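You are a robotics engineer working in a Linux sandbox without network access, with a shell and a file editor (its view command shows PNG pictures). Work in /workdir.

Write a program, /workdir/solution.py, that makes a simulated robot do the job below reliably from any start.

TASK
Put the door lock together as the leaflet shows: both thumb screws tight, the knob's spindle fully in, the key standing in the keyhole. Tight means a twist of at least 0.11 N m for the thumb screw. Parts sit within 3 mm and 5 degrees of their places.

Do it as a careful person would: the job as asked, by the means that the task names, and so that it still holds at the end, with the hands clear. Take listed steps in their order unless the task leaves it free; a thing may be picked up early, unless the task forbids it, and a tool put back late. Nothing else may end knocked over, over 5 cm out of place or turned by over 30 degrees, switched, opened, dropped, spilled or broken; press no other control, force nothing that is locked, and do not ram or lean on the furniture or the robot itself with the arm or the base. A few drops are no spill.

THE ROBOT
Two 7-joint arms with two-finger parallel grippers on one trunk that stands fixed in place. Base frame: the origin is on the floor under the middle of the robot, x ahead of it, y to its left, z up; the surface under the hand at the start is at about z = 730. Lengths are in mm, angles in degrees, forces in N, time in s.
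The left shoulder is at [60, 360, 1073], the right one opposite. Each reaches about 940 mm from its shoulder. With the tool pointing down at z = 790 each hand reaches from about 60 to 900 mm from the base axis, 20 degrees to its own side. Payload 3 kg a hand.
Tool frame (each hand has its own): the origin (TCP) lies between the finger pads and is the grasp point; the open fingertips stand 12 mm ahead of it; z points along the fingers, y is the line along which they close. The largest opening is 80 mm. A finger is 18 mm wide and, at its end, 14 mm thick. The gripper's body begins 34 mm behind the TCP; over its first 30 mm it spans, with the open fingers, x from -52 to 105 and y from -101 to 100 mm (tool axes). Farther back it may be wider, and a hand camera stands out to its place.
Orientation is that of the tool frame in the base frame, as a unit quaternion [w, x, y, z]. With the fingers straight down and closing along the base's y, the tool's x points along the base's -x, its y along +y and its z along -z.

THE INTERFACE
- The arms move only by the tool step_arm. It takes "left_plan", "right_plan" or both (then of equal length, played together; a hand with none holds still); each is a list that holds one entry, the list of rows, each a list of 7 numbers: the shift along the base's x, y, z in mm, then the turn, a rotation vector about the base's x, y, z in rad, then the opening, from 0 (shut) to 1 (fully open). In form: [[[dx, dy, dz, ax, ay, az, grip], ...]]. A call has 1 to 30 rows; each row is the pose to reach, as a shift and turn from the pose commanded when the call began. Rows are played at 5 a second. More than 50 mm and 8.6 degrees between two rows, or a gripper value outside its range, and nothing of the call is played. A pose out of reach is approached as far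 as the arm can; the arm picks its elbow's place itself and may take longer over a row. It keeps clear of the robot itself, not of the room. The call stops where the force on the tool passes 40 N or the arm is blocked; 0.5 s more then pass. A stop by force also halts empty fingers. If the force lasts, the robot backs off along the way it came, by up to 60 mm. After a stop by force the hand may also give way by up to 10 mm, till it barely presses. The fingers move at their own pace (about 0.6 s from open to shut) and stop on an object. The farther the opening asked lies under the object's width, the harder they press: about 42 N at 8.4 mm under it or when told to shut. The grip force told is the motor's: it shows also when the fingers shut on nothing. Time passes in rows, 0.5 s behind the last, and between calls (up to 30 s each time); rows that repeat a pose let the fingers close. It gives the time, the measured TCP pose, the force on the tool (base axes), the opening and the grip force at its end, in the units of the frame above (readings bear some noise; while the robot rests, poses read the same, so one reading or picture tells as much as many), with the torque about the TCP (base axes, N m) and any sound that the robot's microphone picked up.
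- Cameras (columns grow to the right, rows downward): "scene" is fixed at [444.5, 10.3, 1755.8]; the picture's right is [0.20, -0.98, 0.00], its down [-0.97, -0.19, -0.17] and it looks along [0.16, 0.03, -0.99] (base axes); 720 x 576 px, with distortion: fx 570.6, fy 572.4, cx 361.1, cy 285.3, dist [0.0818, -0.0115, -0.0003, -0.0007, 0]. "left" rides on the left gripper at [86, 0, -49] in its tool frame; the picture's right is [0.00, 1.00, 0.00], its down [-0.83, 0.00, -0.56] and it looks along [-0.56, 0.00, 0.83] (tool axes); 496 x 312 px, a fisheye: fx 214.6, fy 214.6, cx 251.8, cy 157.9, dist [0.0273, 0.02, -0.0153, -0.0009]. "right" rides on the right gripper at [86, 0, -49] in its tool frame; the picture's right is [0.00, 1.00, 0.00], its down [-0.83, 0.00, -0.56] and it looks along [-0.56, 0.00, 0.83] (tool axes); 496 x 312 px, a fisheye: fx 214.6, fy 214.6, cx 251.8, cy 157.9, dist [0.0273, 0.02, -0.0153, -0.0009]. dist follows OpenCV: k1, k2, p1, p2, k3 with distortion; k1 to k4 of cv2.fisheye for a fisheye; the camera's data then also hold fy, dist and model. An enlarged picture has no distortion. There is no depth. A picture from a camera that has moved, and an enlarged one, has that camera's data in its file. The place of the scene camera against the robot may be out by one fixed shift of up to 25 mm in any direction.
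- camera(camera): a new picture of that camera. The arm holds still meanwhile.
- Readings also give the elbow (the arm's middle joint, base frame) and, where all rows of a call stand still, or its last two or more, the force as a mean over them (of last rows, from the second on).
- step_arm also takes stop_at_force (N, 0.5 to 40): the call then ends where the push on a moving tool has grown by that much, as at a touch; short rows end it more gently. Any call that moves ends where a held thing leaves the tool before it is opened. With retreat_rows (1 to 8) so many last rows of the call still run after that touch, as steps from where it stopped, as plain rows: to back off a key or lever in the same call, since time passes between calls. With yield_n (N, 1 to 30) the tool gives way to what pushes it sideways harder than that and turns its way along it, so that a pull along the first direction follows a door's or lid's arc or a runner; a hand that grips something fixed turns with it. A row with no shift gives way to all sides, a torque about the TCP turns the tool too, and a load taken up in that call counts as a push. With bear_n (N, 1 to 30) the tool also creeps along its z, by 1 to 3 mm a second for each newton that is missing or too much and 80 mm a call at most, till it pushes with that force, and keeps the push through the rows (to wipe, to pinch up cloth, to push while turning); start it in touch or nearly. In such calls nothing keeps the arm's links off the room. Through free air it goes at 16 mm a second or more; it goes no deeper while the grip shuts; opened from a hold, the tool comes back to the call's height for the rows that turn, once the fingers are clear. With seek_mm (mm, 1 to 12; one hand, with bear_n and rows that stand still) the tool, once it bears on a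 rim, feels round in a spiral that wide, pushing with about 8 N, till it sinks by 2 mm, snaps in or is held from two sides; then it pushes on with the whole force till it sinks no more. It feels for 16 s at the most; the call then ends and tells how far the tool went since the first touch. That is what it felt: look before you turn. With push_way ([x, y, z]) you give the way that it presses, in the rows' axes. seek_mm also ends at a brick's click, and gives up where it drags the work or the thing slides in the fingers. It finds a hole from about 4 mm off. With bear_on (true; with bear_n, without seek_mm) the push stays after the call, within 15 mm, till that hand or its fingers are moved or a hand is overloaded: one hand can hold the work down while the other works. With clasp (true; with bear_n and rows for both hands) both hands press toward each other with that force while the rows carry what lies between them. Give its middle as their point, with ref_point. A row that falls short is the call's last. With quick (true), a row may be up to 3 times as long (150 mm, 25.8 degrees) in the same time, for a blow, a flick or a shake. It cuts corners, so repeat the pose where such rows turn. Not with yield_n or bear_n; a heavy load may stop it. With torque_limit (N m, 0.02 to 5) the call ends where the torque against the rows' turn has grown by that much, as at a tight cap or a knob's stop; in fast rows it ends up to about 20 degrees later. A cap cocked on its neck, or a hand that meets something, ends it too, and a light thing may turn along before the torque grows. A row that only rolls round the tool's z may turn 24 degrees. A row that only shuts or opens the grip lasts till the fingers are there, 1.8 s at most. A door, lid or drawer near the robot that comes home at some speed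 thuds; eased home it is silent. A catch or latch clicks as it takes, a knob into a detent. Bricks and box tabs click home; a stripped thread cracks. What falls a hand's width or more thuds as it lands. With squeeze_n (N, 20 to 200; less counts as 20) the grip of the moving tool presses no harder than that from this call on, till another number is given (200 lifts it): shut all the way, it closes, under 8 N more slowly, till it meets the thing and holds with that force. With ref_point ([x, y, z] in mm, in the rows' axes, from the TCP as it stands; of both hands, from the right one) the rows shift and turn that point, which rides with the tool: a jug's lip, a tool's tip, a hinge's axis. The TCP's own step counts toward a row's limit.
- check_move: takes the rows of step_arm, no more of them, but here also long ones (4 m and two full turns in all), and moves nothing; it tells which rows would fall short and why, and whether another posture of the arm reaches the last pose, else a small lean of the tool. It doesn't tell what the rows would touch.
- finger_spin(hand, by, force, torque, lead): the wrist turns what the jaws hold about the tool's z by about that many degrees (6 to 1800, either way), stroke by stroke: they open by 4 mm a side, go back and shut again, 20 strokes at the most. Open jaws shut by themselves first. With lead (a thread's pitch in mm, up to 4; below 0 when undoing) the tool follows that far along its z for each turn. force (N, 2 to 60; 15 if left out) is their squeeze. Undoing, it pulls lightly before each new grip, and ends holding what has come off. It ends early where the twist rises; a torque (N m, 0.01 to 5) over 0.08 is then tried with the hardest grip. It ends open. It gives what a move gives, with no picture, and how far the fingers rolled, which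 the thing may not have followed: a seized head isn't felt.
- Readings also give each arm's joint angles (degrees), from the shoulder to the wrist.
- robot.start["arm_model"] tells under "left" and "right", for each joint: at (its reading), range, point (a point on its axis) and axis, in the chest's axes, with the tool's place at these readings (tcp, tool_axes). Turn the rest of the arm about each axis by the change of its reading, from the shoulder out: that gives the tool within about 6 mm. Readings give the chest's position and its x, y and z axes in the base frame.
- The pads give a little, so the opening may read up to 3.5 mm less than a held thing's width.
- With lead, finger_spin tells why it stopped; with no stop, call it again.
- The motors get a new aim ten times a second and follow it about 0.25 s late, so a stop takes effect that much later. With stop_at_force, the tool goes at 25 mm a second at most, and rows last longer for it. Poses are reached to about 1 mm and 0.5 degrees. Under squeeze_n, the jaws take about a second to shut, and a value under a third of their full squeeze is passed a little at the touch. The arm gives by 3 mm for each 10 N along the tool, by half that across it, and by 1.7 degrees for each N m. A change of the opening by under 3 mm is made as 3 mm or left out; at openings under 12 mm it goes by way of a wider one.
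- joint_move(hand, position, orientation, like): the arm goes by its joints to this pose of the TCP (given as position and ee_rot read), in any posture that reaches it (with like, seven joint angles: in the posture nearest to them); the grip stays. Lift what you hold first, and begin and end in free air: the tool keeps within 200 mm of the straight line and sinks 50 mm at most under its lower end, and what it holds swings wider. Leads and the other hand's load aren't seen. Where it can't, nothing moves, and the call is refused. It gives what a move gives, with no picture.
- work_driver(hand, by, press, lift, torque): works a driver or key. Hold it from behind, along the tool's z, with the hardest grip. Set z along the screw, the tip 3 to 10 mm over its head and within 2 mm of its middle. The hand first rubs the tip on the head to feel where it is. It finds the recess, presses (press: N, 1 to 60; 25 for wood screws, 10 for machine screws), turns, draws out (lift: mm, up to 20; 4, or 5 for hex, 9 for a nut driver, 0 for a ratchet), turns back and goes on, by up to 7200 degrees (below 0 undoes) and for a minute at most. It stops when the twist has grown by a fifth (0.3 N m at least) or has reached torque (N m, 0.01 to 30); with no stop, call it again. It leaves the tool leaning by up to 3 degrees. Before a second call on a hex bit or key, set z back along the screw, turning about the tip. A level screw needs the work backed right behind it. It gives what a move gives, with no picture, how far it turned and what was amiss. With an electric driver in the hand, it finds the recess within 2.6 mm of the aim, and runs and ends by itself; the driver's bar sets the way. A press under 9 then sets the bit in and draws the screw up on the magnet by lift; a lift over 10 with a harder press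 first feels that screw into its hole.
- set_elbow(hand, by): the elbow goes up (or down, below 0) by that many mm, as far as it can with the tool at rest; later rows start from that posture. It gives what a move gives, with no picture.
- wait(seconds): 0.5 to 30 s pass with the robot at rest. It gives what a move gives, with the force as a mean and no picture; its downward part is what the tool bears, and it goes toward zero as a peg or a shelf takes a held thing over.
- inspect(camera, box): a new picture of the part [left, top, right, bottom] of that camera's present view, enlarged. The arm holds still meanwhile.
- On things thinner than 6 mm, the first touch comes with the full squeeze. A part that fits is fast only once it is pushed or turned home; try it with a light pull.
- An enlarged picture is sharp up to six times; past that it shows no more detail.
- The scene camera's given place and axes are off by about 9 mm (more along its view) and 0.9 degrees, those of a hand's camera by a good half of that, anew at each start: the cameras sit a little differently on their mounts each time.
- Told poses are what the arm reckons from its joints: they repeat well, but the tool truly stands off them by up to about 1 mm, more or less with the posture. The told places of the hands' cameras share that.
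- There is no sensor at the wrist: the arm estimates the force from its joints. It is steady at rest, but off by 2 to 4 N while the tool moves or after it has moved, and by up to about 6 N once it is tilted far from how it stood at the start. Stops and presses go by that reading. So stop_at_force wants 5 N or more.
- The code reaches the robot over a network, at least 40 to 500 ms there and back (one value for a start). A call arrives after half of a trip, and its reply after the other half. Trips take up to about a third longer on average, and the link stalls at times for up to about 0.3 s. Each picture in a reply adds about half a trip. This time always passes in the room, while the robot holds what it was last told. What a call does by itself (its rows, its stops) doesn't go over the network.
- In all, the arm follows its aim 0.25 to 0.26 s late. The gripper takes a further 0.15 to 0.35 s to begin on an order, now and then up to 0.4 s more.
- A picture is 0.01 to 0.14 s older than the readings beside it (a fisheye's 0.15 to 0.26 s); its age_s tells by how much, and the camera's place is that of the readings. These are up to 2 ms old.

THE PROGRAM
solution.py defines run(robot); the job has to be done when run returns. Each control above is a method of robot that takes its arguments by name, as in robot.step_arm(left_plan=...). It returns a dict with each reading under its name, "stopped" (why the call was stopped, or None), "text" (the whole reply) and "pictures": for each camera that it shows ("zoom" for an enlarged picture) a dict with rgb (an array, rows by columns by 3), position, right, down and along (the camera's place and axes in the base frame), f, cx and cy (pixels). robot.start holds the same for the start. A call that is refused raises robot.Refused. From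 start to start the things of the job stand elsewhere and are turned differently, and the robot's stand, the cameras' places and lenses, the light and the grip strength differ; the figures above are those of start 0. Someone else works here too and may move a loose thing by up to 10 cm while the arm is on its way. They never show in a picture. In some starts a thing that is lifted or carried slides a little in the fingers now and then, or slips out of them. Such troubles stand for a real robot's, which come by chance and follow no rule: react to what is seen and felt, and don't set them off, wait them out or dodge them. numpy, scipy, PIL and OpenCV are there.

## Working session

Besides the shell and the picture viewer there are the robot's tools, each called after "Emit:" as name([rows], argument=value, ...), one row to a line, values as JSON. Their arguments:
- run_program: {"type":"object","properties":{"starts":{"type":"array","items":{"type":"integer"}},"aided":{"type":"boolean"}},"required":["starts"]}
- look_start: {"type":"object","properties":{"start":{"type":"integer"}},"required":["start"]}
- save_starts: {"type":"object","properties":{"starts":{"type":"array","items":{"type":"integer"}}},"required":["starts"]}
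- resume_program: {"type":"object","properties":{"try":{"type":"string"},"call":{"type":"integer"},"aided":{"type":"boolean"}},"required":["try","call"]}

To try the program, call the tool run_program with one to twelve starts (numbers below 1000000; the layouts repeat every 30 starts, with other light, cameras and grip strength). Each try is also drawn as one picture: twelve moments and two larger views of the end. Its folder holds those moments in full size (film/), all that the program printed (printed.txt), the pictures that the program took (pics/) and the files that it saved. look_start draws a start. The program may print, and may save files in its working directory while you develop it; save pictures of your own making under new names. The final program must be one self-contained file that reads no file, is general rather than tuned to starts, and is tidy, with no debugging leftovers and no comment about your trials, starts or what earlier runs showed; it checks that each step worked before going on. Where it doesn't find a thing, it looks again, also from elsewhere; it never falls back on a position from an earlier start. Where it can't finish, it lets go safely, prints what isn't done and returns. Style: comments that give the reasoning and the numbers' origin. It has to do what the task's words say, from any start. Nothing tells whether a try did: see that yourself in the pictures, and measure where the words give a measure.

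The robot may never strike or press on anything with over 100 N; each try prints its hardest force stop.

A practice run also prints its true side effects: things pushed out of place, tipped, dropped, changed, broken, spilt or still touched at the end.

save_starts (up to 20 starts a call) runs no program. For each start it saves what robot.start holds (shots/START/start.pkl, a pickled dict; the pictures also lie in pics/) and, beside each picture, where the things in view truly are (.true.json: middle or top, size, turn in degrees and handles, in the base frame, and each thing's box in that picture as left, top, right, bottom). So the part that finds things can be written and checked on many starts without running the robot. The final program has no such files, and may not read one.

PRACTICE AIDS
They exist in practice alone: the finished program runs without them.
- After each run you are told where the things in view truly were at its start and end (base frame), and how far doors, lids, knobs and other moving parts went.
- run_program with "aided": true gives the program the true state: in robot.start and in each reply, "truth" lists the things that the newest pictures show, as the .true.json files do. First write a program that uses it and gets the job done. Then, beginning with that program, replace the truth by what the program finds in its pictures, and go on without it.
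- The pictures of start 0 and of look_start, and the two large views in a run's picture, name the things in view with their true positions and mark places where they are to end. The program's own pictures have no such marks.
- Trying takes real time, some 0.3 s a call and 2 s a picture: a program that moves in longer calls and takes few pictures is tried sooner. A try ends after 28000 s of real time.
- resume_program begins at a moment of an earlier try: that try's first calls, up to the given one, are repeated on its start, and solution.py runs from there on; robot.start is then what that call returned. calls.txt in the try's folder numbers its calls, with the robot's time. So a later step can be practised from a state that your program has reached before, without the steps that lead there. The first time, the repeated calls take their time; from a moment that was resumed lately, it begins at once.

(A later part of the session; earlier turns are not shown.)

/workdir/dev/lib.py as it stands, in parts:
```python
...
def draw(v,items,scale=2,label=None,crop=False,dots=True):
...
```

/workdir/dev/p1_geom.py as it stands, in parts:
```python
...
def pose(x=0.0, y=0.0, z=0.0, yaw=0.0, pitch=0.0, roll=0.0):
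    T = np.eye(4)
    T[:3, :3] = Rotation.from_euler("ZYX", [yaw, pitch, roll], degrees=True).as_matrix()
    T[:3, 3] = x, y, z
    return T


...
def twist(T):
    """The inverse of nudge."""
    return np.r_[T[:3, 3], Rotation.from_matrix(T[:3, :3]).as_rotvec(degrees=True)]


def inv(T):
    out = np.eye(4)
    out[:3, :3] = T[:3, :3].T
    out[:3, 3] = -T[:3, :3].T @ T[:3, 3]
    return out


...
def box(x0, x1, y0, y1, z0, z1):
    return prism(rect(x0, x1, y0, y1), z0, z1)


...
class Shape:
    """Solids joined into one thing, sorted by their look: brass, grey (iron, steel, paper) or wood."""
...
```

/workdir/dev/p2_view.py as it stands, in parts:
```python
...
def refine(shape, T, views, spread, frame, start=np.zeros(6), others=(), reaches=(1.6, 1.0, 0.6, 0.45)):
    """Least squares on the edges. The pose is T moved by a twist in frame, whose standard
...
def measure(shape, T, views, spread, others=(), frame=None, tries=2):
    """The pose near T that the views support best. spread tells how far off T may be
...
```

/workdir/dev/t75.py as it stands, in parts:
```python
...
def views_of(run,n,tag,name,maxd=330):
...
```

```bash
cd /workdir && grep -v '  fit' runs/043_start225/log.txt | sed -n 1,200p | cut -c1-260 | grep -n -B25 -A25 'c387' | head -90; sed -n 383,392p runs/043_start225/calls.txt | cut -c1-400; cat dev/t75.py dev/t74.py
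```

```text
53-[581s c302] ## checkpoint 3 call 302
54-[581s c302] == lever left cost 11.2 at [784. 328. 747.] tilt 28 grasp [26.19 -1.63 11.69] [  -3.   -2.   -0. -104.] 78.02955881112689 0.5 wind 13
55-[602s c309] TROUBLE the fingers closed to 0.0 mm, not on the lever
56-[606s c311] find again case [660.4   60.28 741.86]
57-[617s c316] found again case [660.47  60.21 741.63] tilt 0
58-[617s c316] find again lever [784.08 327.72 747.09]
59-[638s c324] examined lever [784.08 327.72 747.09] -> [749.13 305.32 743.82] tilt 2 s 0.73
60-[638s c324] found again lever [749.13 305.32 743.82] tilt 2
61-[638s c324] == lever left cost 13.2 at [749. 305. 744.] tilt 2 grasp [15.29  1.41 14.24] [   6.  -26.    0. -165.] 25.084502641115236 2.5 wind 51
62-[666s c330]   ! step_arm {'stop_at_force': 7} stopped in row 6 (left hand): the force on the tool changed by as much as was asked
63-[666s c330] TROUBLE the fingers met something on the way down to the lever
64-[670s c332] find again case [660.47  60.21 741.63]
65-[684s c337] found again case [660.45  60.28 741.61] tilt 0
66-[684s c337] find again lever [748.5  304.74 741.7 ]
67-[704s c345] examined lever [748.5  304.74 741.7 ] -> [748.94 305.17 742.84] tilt 0 s 0.81
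68-[704s c345] found again lever [748.94 305.17 742.84] tilt 0
69-[704s c345] == lever left cost 13.3 at [749. 305. 743.] tilt 0 grasp [14.78  1.15 15.66] [   7.  -24.    0. -165.] 24.938199290241187 0.5 wind 56
70-[729s c351]   ! step_arm {'stop_at_force': 7} stopped in row 7 (left hand): the force on the tool changed by as much as was asked
71-[729s c351] TROUBLE the fingers met something on the way down to the lever
72-[732s c353] find again case [660.45  60.28 741.61]
73-[746s c358] found again case [660.49  60.29 741.47] tilt 0
74-[746s c358] find again lever [748.81 305.04 742.6 ]
75-[788s c380] examined lever [750.81 307.04 739.65] -> [749.01 305.09 743.09] tilt 1 s 0.82
76-[788s c380] found again lever [749.01 305.09 743.09] tilt 1
77-[788s c380] == lever left cost 15.0 at [749. 305. 743.] tilt 1 grasp [ 6.78  0.26 15.64] [  1. -25.   0. 180.] 23.514821559905386 0.5 wind 56
78:[815s c387]   ! step_arm {} stops so far: 1, the hardest at 81 N | stopped in row 1 (left hand): the force on the tool passed its limit at 81 N (the readings are from after the stop); the commanded pose is now the measured one
79:[815s c387] TROUBLE the fingers closed to 0.0 mm, not on the lever
80-[816s c388]   ! step_arm {} stops so far: 1, the hardest at 81 N
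81-[818s c389]   ! step_arm {} stops so far: 1, the hardest at 81 N
82-[818s c389] find again case [660.49  60.29 741.47]
83-[824s c390]   ! step_arm {} stops so far: 1, the hardest at 81 N
84-[830s c392]   ! step_arm {} stops so far: 1, the hardest at 81 N
85-[832s c393]   ! step_arm {} stops so far: 1, the hardest at 81 N
86-[832s c394] found again case [660.61  60.19 741.4 ] tilt 0
87-[832s c394] find again lever [748.91 305.08 742.82]
88-[839s c395]   ! step_arm {} stops so far: 1, the hardest at 81 N
89-[841s c396]   ! step_arm {} stops so far: 1, the hardest at 81 N
90-[850s c403]   ! step_arm {} stops so far: 1, the hardest at 81 N
91-[852s c404]   ! step_arm {} stops so far: 1, the hardest at 81 N
92-[861s c409]   ! step_arm {} stops so far: 1, the hardest at 81 N
93-[862s c410]   ! step_arm {} stops so far: 1, the hardest at 81 N
94-[869s c412]   ! step_arm {} stops so far: 1, the hardest at 81 N
95-[870s c413]   ! step_arm {} stops so far: 1, the hardest at 81 N
96-[874s c415]   ! step_arm {} stops so far: 1, the hardest at 81 N
97-[874s c416] examined lever [764.91 313.08 739.65] -> [764.28 314.12 742.96] tilt 0 s 0.75
98-[874s c416] found again lever [764.28 314.12 742.96] tilt 0
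99-[874s c416] == lever left cost 24.7 at [764. 314. 743.] tilt 0 grasp [25.57 -6.34 13.  ] [   0.    0.    0. -105.] 77.9759601288107 2.5 wind 54
100-[890s c417]   ! step_arm {} stops so far: 1, the hardest at 81 N
101-[892s c419]   ! step_arm {} stops so far: 1, the hardest at 81 N
102-[894s c421]   ! step_arm {} stops so far: 1, the hardest at 81 N
103-[897s c422]   ! step_arm {'stop_at_force': 7} stops so far: 1, the hardest at 81 N
104-[899s c423]   ! step_arm {} stops so far: 1, the hardest at 81 N
383 808.2 s step_arm
384 808.6 s inspect
385 810.5 s step_arm
386 813.1 s step_arm
387 814.6 s step_arm
388 816.0 s step_arm
389 818.3 s step_arm
390 824.2 s step_arm
391 824.5 s inspect
392 830.5 s step_arm
# overlay holder models on close pictures
from lib import *
from t74 import bench
def views_of(run,n,tag,name,maxd=330):
    job=bench(run,tag,n); st=pickle.load(open(f'/workdir/runs/{run}/state_{tag}.pkl','rb'))
    A=[fakearm('left'),fakearm('right')]
    for a,s in zip(A,st['arms']): a.mounting=s[0]
    h=job.bench.all(name)[0]; out=[]
    for f in sorted(glob.glob(f'/workdir/runs/{run}/pics/*_zoom.json')):
        p=json.load(open(f)); c=np.array(p['position'])
        if norm(c-h.middle)>maxd: continue
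        p['rgb']=cv2.imread(f[:-4]+'png')[:,:,::-1].copy()
        v=View(p,A[0 if name=='lever holder' else 1]); v.file=f
        share=v.shows(v.pixels(apply(inv(v.camera),h.points))).mean()
        if share>0.25: out.append(v); v.share=share
    return job,h,out
if __name__=='__main__':
    job,h,V=views_of('043_start225',225,3,'lever holder')
    print([(v.file[-13:-10],round(v.share,2),int(norm(v.camera[:3,3]-h.middle))) for v in V])
    V=[v for v in V if int(v.file.split('/')[-1].split('_')[0])>380]
    V=sorted(V,key=lambda v:-v.share)[:6]
    ims=[draw(v,[(h.shape,h.T)],1.35,v.file[-13:-10]) for v in V]
    cv2.imwrite('../out/m.png',np.vstack([np.hstack(ims[:3]),np.hstack(ims[3:6])]))
from lib import *
def bench(run,tag,n):
    job=Job(FakeRobot(n%30)); st=pickle.load(open(f'/workdir/runs/{run}/state_{tag}.pkl','rb'))
    job.bench.table, job.bench.outline = st['table'], st['outline']
    for n,T,seat in st['things']: job.add(n,T).seat=seat
    job.case=job.bench.all('case')[0]; return job
if __name__=='__main__':
  for run,tag,n,gi in (('043_start210',1,210,180),('043_start229',3,229,0)):
    job=bench(run,tag,n); B=job.bench; arm=job.arms[0]
    lever=[t for t in B.all('lever') if t.seat is None][0]
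    g=[g for g in KINDS['lever'].grasps if not g.leans and abs(g.T[0,3]-47)<.1 and g.T[2,3]<11 and abs(wrap(lean_and_heading(g.T)[1]-gi))<1][0]
    goal=job.case.T@STEPS[tag][1]
    print(run,'table',B.table,'case',job.case.T[:3,3],round(tilt_of(job.case.T),2))
    for drop in (0.5,2.5,4):
        T=raised(goal,drop)@g.T
        print(' drop',drop,'spare',arm.spare(T),[ (round(B.depth(apply(T,finger_points(21.8+2*s)),m,[lever]),2), round(B.depth(apply(T,HAND_POINTS),2+3*m,[lever])+1+m,2)) for s,m in ((1.5,4),(1.2,2),(1,1))])
    rng=np.random.default_rng(0); ok=[]
    for k in range(60):
        h=Grasp(g.T@nudge(rng.normal(0,1,6)*[.7,.1,.7,.3,1,.6]),21.8)
        ok.append((bool(B.release(arm,lever,h,goal,(0.5,2.5))),bool(B.release(arm,lever,h,goal,(0.5,2.5,4))),gap(h.T,g.T,FINGER_POINTS)>1.5))
    print(np.mean(ok,0))
```

```bash
cd /workdir/dev && cat > t76.py <<'P'
from lib import *
from t75 import views_of
job,h,V=views_of('043_start225',225,3,'lever holder')
V=[v for v in V if 300<int(v.file.split('/')[-1].split('_')[0])<386]
print([(v.file.split('/')[-1][:3],round(v.share,2)) for v in V])
V=sorted(V,key=lambda v:-v.share)[:6]
ims=[draw(v,[(h.shape,h.T)],1.3,v.file.split('/')[-1][:3],dots=False) for v in V]
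cv2.imwrite('../out/m.png',np.vstack([np.hstack(ims[:3]),np.hstack(ims[3:6])]))
P
OMP_NUM_THREADS=1 python3 t76.py
```

```text
[('302', np.float64(0.29)), ('303', np.float64(0.33)), ('308', np.float64(0.77)), ('312', np.float64(0.68)), ('314', np.float64(0.75)), ('316', np.float64(0.32)), ('319', np.float64(0.31)), ('324', np.float64(0.25)), ('346', np.float64(0.41)), ('348', np.float64(0.42)), ('362', np.float64(0.77)), ('365', np.float64(0.69)), ('368', np.float64(0.73)), ('370', np.float64(0.29)), ('372', np.float64(0.27)), ('385', np.float64(0.59))]
```

View /workdir/out/m.png

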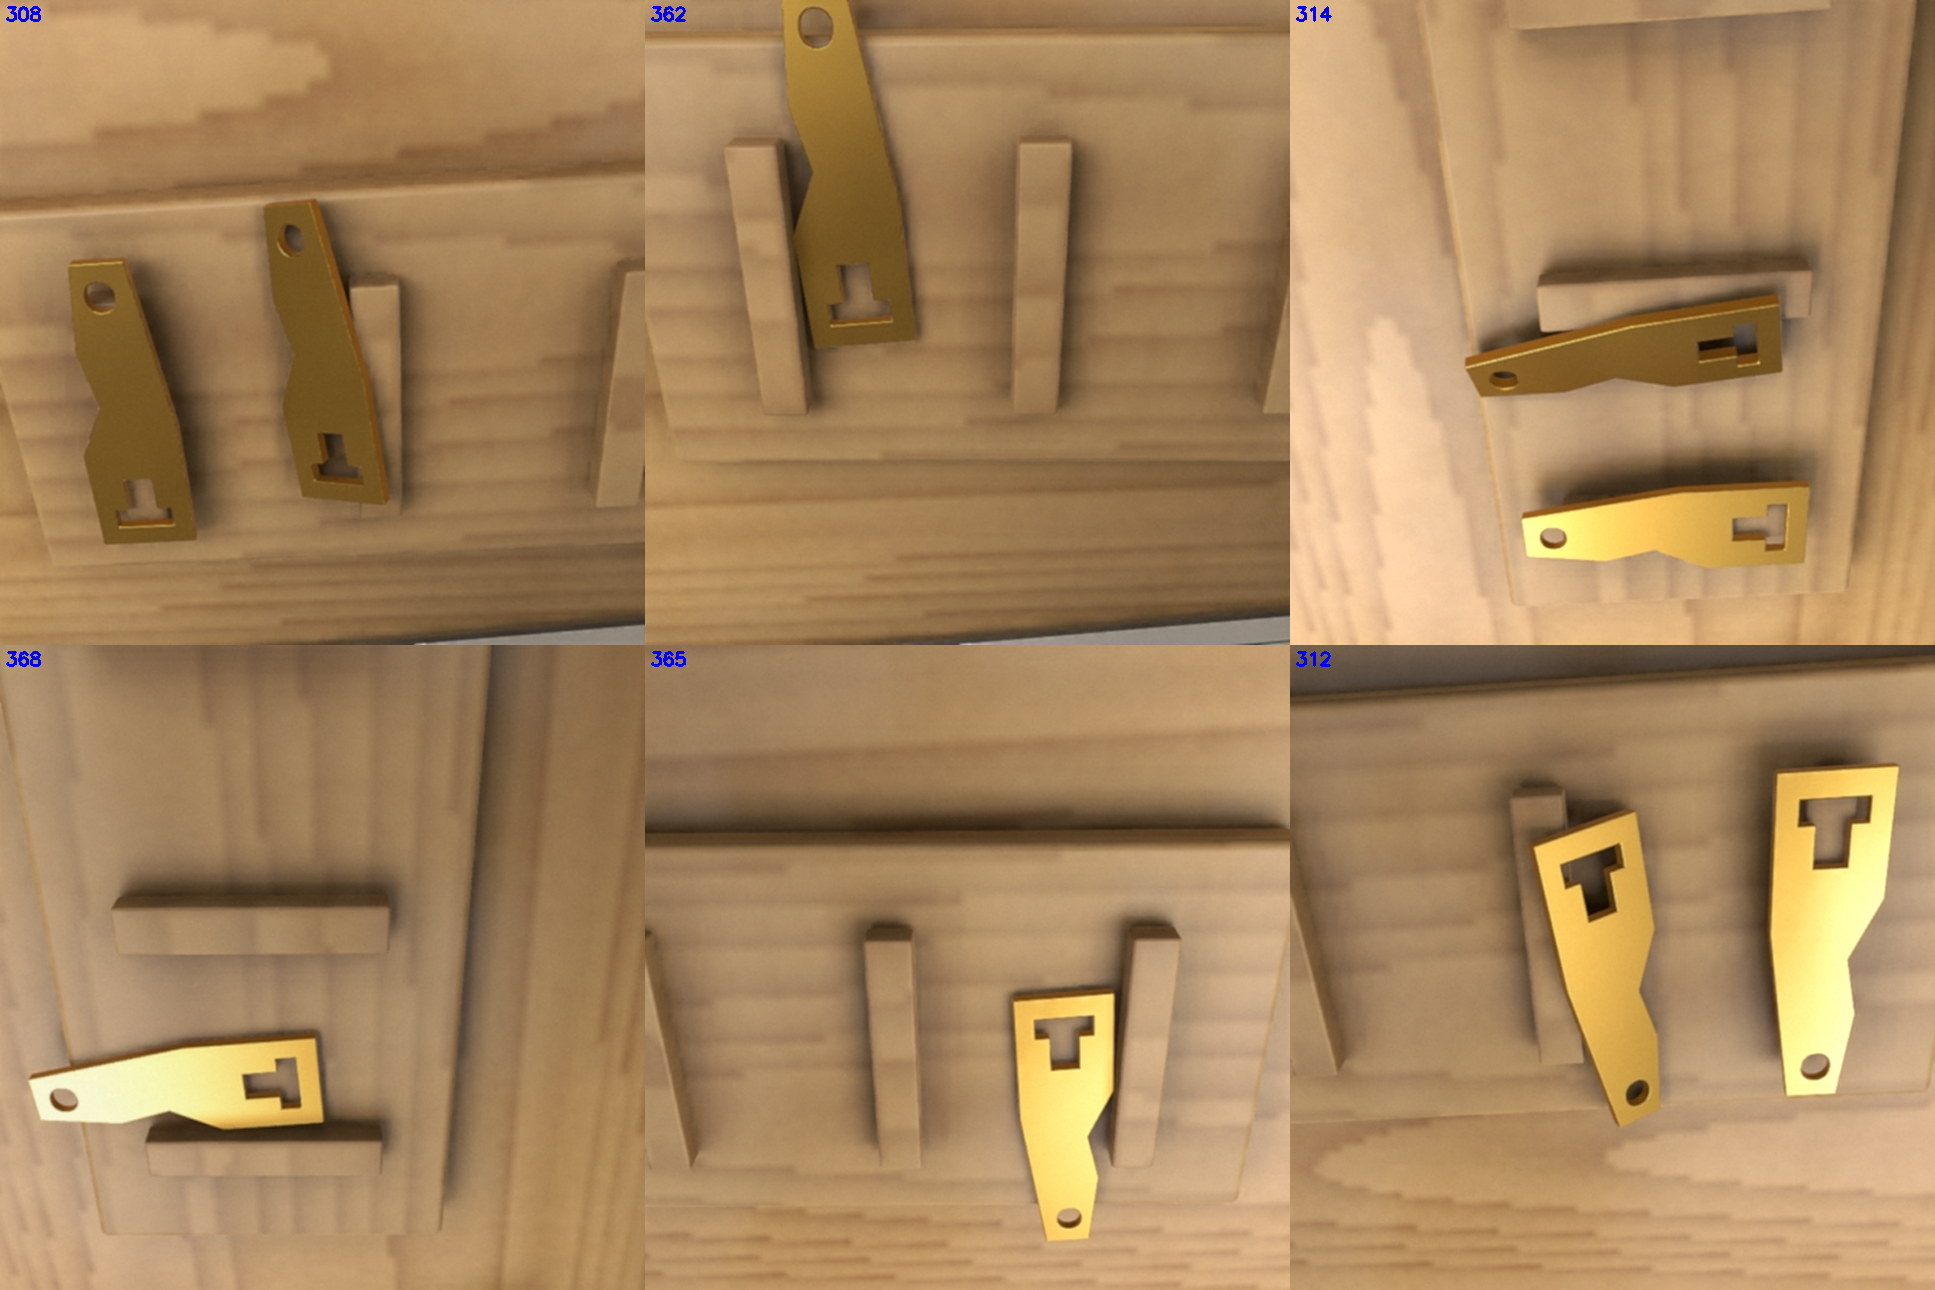

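```bash
cd /workdir/dev && cat > t77.py <<'P'
from lib import *
from t75 import views_of
job,h,V=views_of('043_start225',225,3,'lever holder')
V=[v for v in V if int(v.file.split('/')[-1].split('_')[0]) in (362,365,368,370,372,385)]
def sh(t,w,y0,y1,H=20): return Shape(wood=[box(-85,85,-45,45,0,t),*(box(x-w,x+w,y0,y1,t,H) for x in (-55,0,55))])
best=[]
f=measure(sh(12,4.5,-25,25),h.T,V,(4,4,0.3,.1,.1,2),tries=4); T=f.T; print(f.support,twist(inv(h.T)@T))
for t in (10,11,12,13):
  for w in (4,4.5,5):
    for y0,y1 in ((-25,25),(-24,24),(-22,25),(-20,28),(-22,28),(-20,30),(-23,27)):
      f=refine(sh(t,w,y0,y1),T,V,np.array((2,2,0.3,.1,.1,1)),pose(*T[:3,3]))
      best.append((f.support,t,w,y0,y1,f.T))
best.sort(key=lambda e:-e[0])
for b in best[:8]: print(b[:5],twist(inv(h.T)@b[5]))
s,t,w,y0,y1,T=best[0]
ims=[draw(v,[(sh(t,w,y0,y1),T)],1.3,v.file.split('/')[-1][:3]) for v in V]
cv2.imwrite('../out/m.png',np.vstack([np.hstack(ims[:3]),np.hstack(ims[3:6])]))
P
OMP_NUM_THREADS=1 python3 t77.py
```

```text
0.21442547882523436 [ -4.   -10.42  -0.14   0.     0.01  -3.01]
(0.2598235004103261, 11, 5, -25, 25) [ -4.11 -10.34  -0.14   0.     0.01  -2.98]
(0.25529371434337755, 11, 5, -24, 24) [ -4.11 -10.33  -0.14   0.     0.01  -2.98]
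(0.25253031258352215, 10, 5, -25, 25) [ -4.07 -10.37  -0.06   0.     0.    -3.01]
(0.2508987971009856, 11, 5, -22, 25) [ -4.11 -10.35  -0.15   0.     0.02  -2.99]
(0.24916354162187113, 10, 5, -24, 24) [ -4.07 -10.33  -0.04   0.    -0.    -2.99]
(0.24675499610695192, 12, 5, -25, 25) [ -4.09 -10.38  -0.12   0.     0.01  -3.04]
(0.24671946532747538, 11, 5, -23, 27) [ -4.11 -10.34  -0.14   0.     0.01  -2.97]
(0.24591197994182415, 13, 5, -25, 25) [ -4.12 -10.47  -0.11   0.     0.01  -3.06]
```

View /workdir/out/m.png

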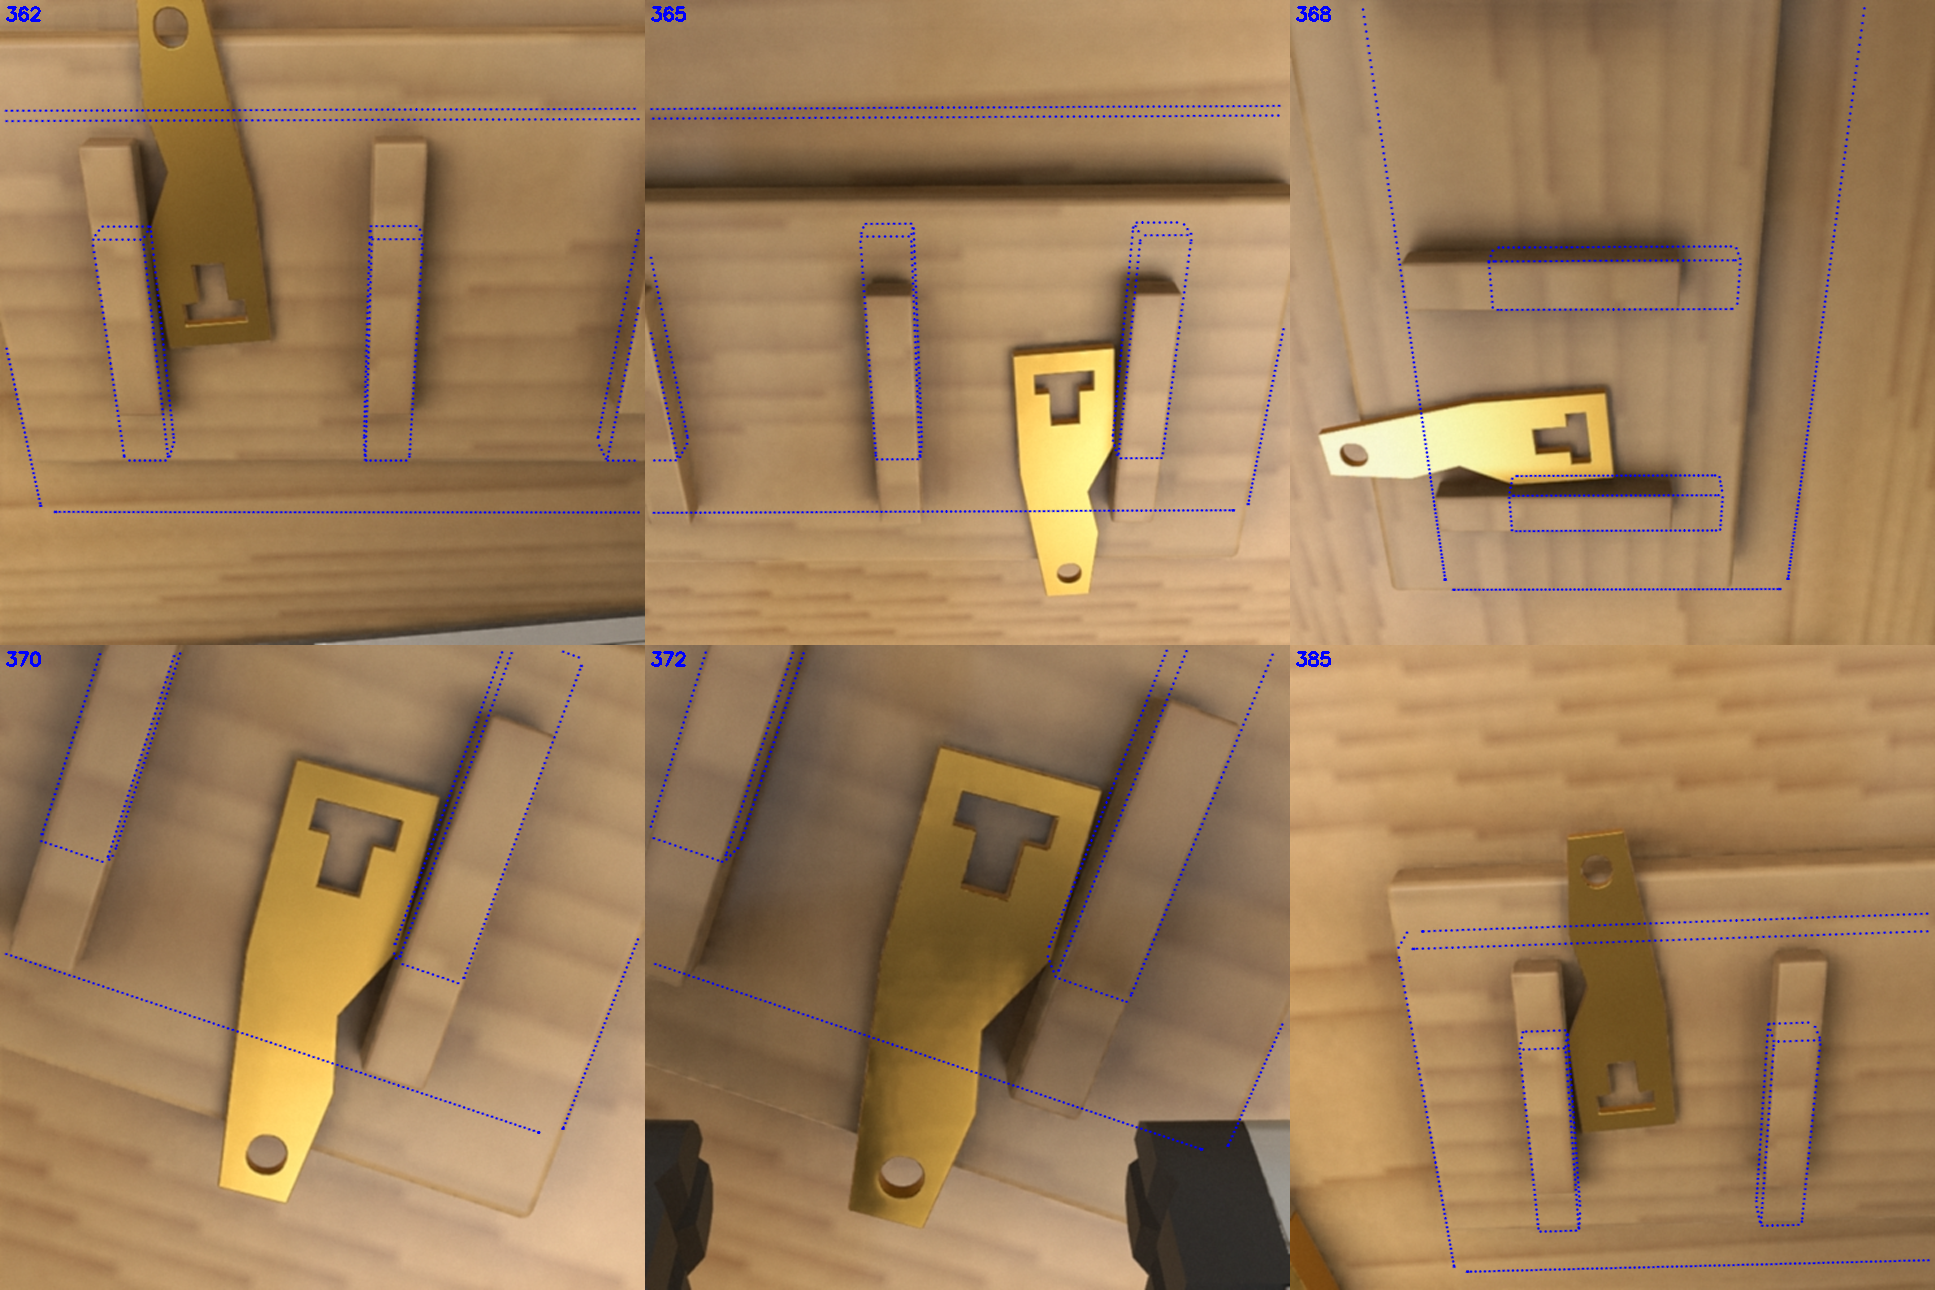

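```bash
cd /workdir/dev && sed -i 's/f=measure(sh(12,4.5,-25,25),h.T,V,(4,4,0.3,.1,.1,2),tries=4)/f=measure(sh(12,5,-25,25),h.T@pose(-4,-24,0,-3),V,(3,3,0.3,.1,.1,2),tries=4)/; s/for w in (4,4.5,5):/for w in (4.5,5,5.5):/; s/((-25,25),(-24,24),(-22,25),(-20,28),(-22,28),(-20,30),(-23,27))/((-25,25),(-26,26),(-25,27),(-27,25),(-27,27),(-24,26),(-26,24))/' t77.py && OMP_NUM_THREADS=1 python3 t77.py
```

```text
0.41722489649926786 [ -4.97 -25.06  -0.13   0.01   0.01  -2.4 ]
(0.4368525480539021, 11, 5, -27, 27) [ -4.92 -25.05  -0.08  -0.     0.01  -2.54]
(0.4330933195465523, 11, 5, -25, 27) [ -4.91 -25.04  -0.08  -0.     0.01  -2.53]
(0.43067942669642667, 11, 5, -27, 25) [ -4.92 -25.09  -0.08   0.     0.01  -2.55]
(0.42764251037277157, 11, 5, -26, 24) [ -4.91 -25.08  -0.09   0.     0.01  -2.55]
(0.42645964817182436, 11, 5, -26, 26) [ -4.91 -25.08  -0.09   0.     0.01  -2.54]
(0.42622767192952493, 12, 5, -25, 27) [ -4.94 -25.07  -0.2    0.01   0.02  -2.39]
(0.42559868374970306, 12, 5, -27, 27) [ -4.95 -25.08  -0.19   0.01   0.02  -2.39]
(0.4242895957879553, 11, 5, -25, 25) [ -4.92 -25.07  -0.08   0.     0.01  -2.54]
```

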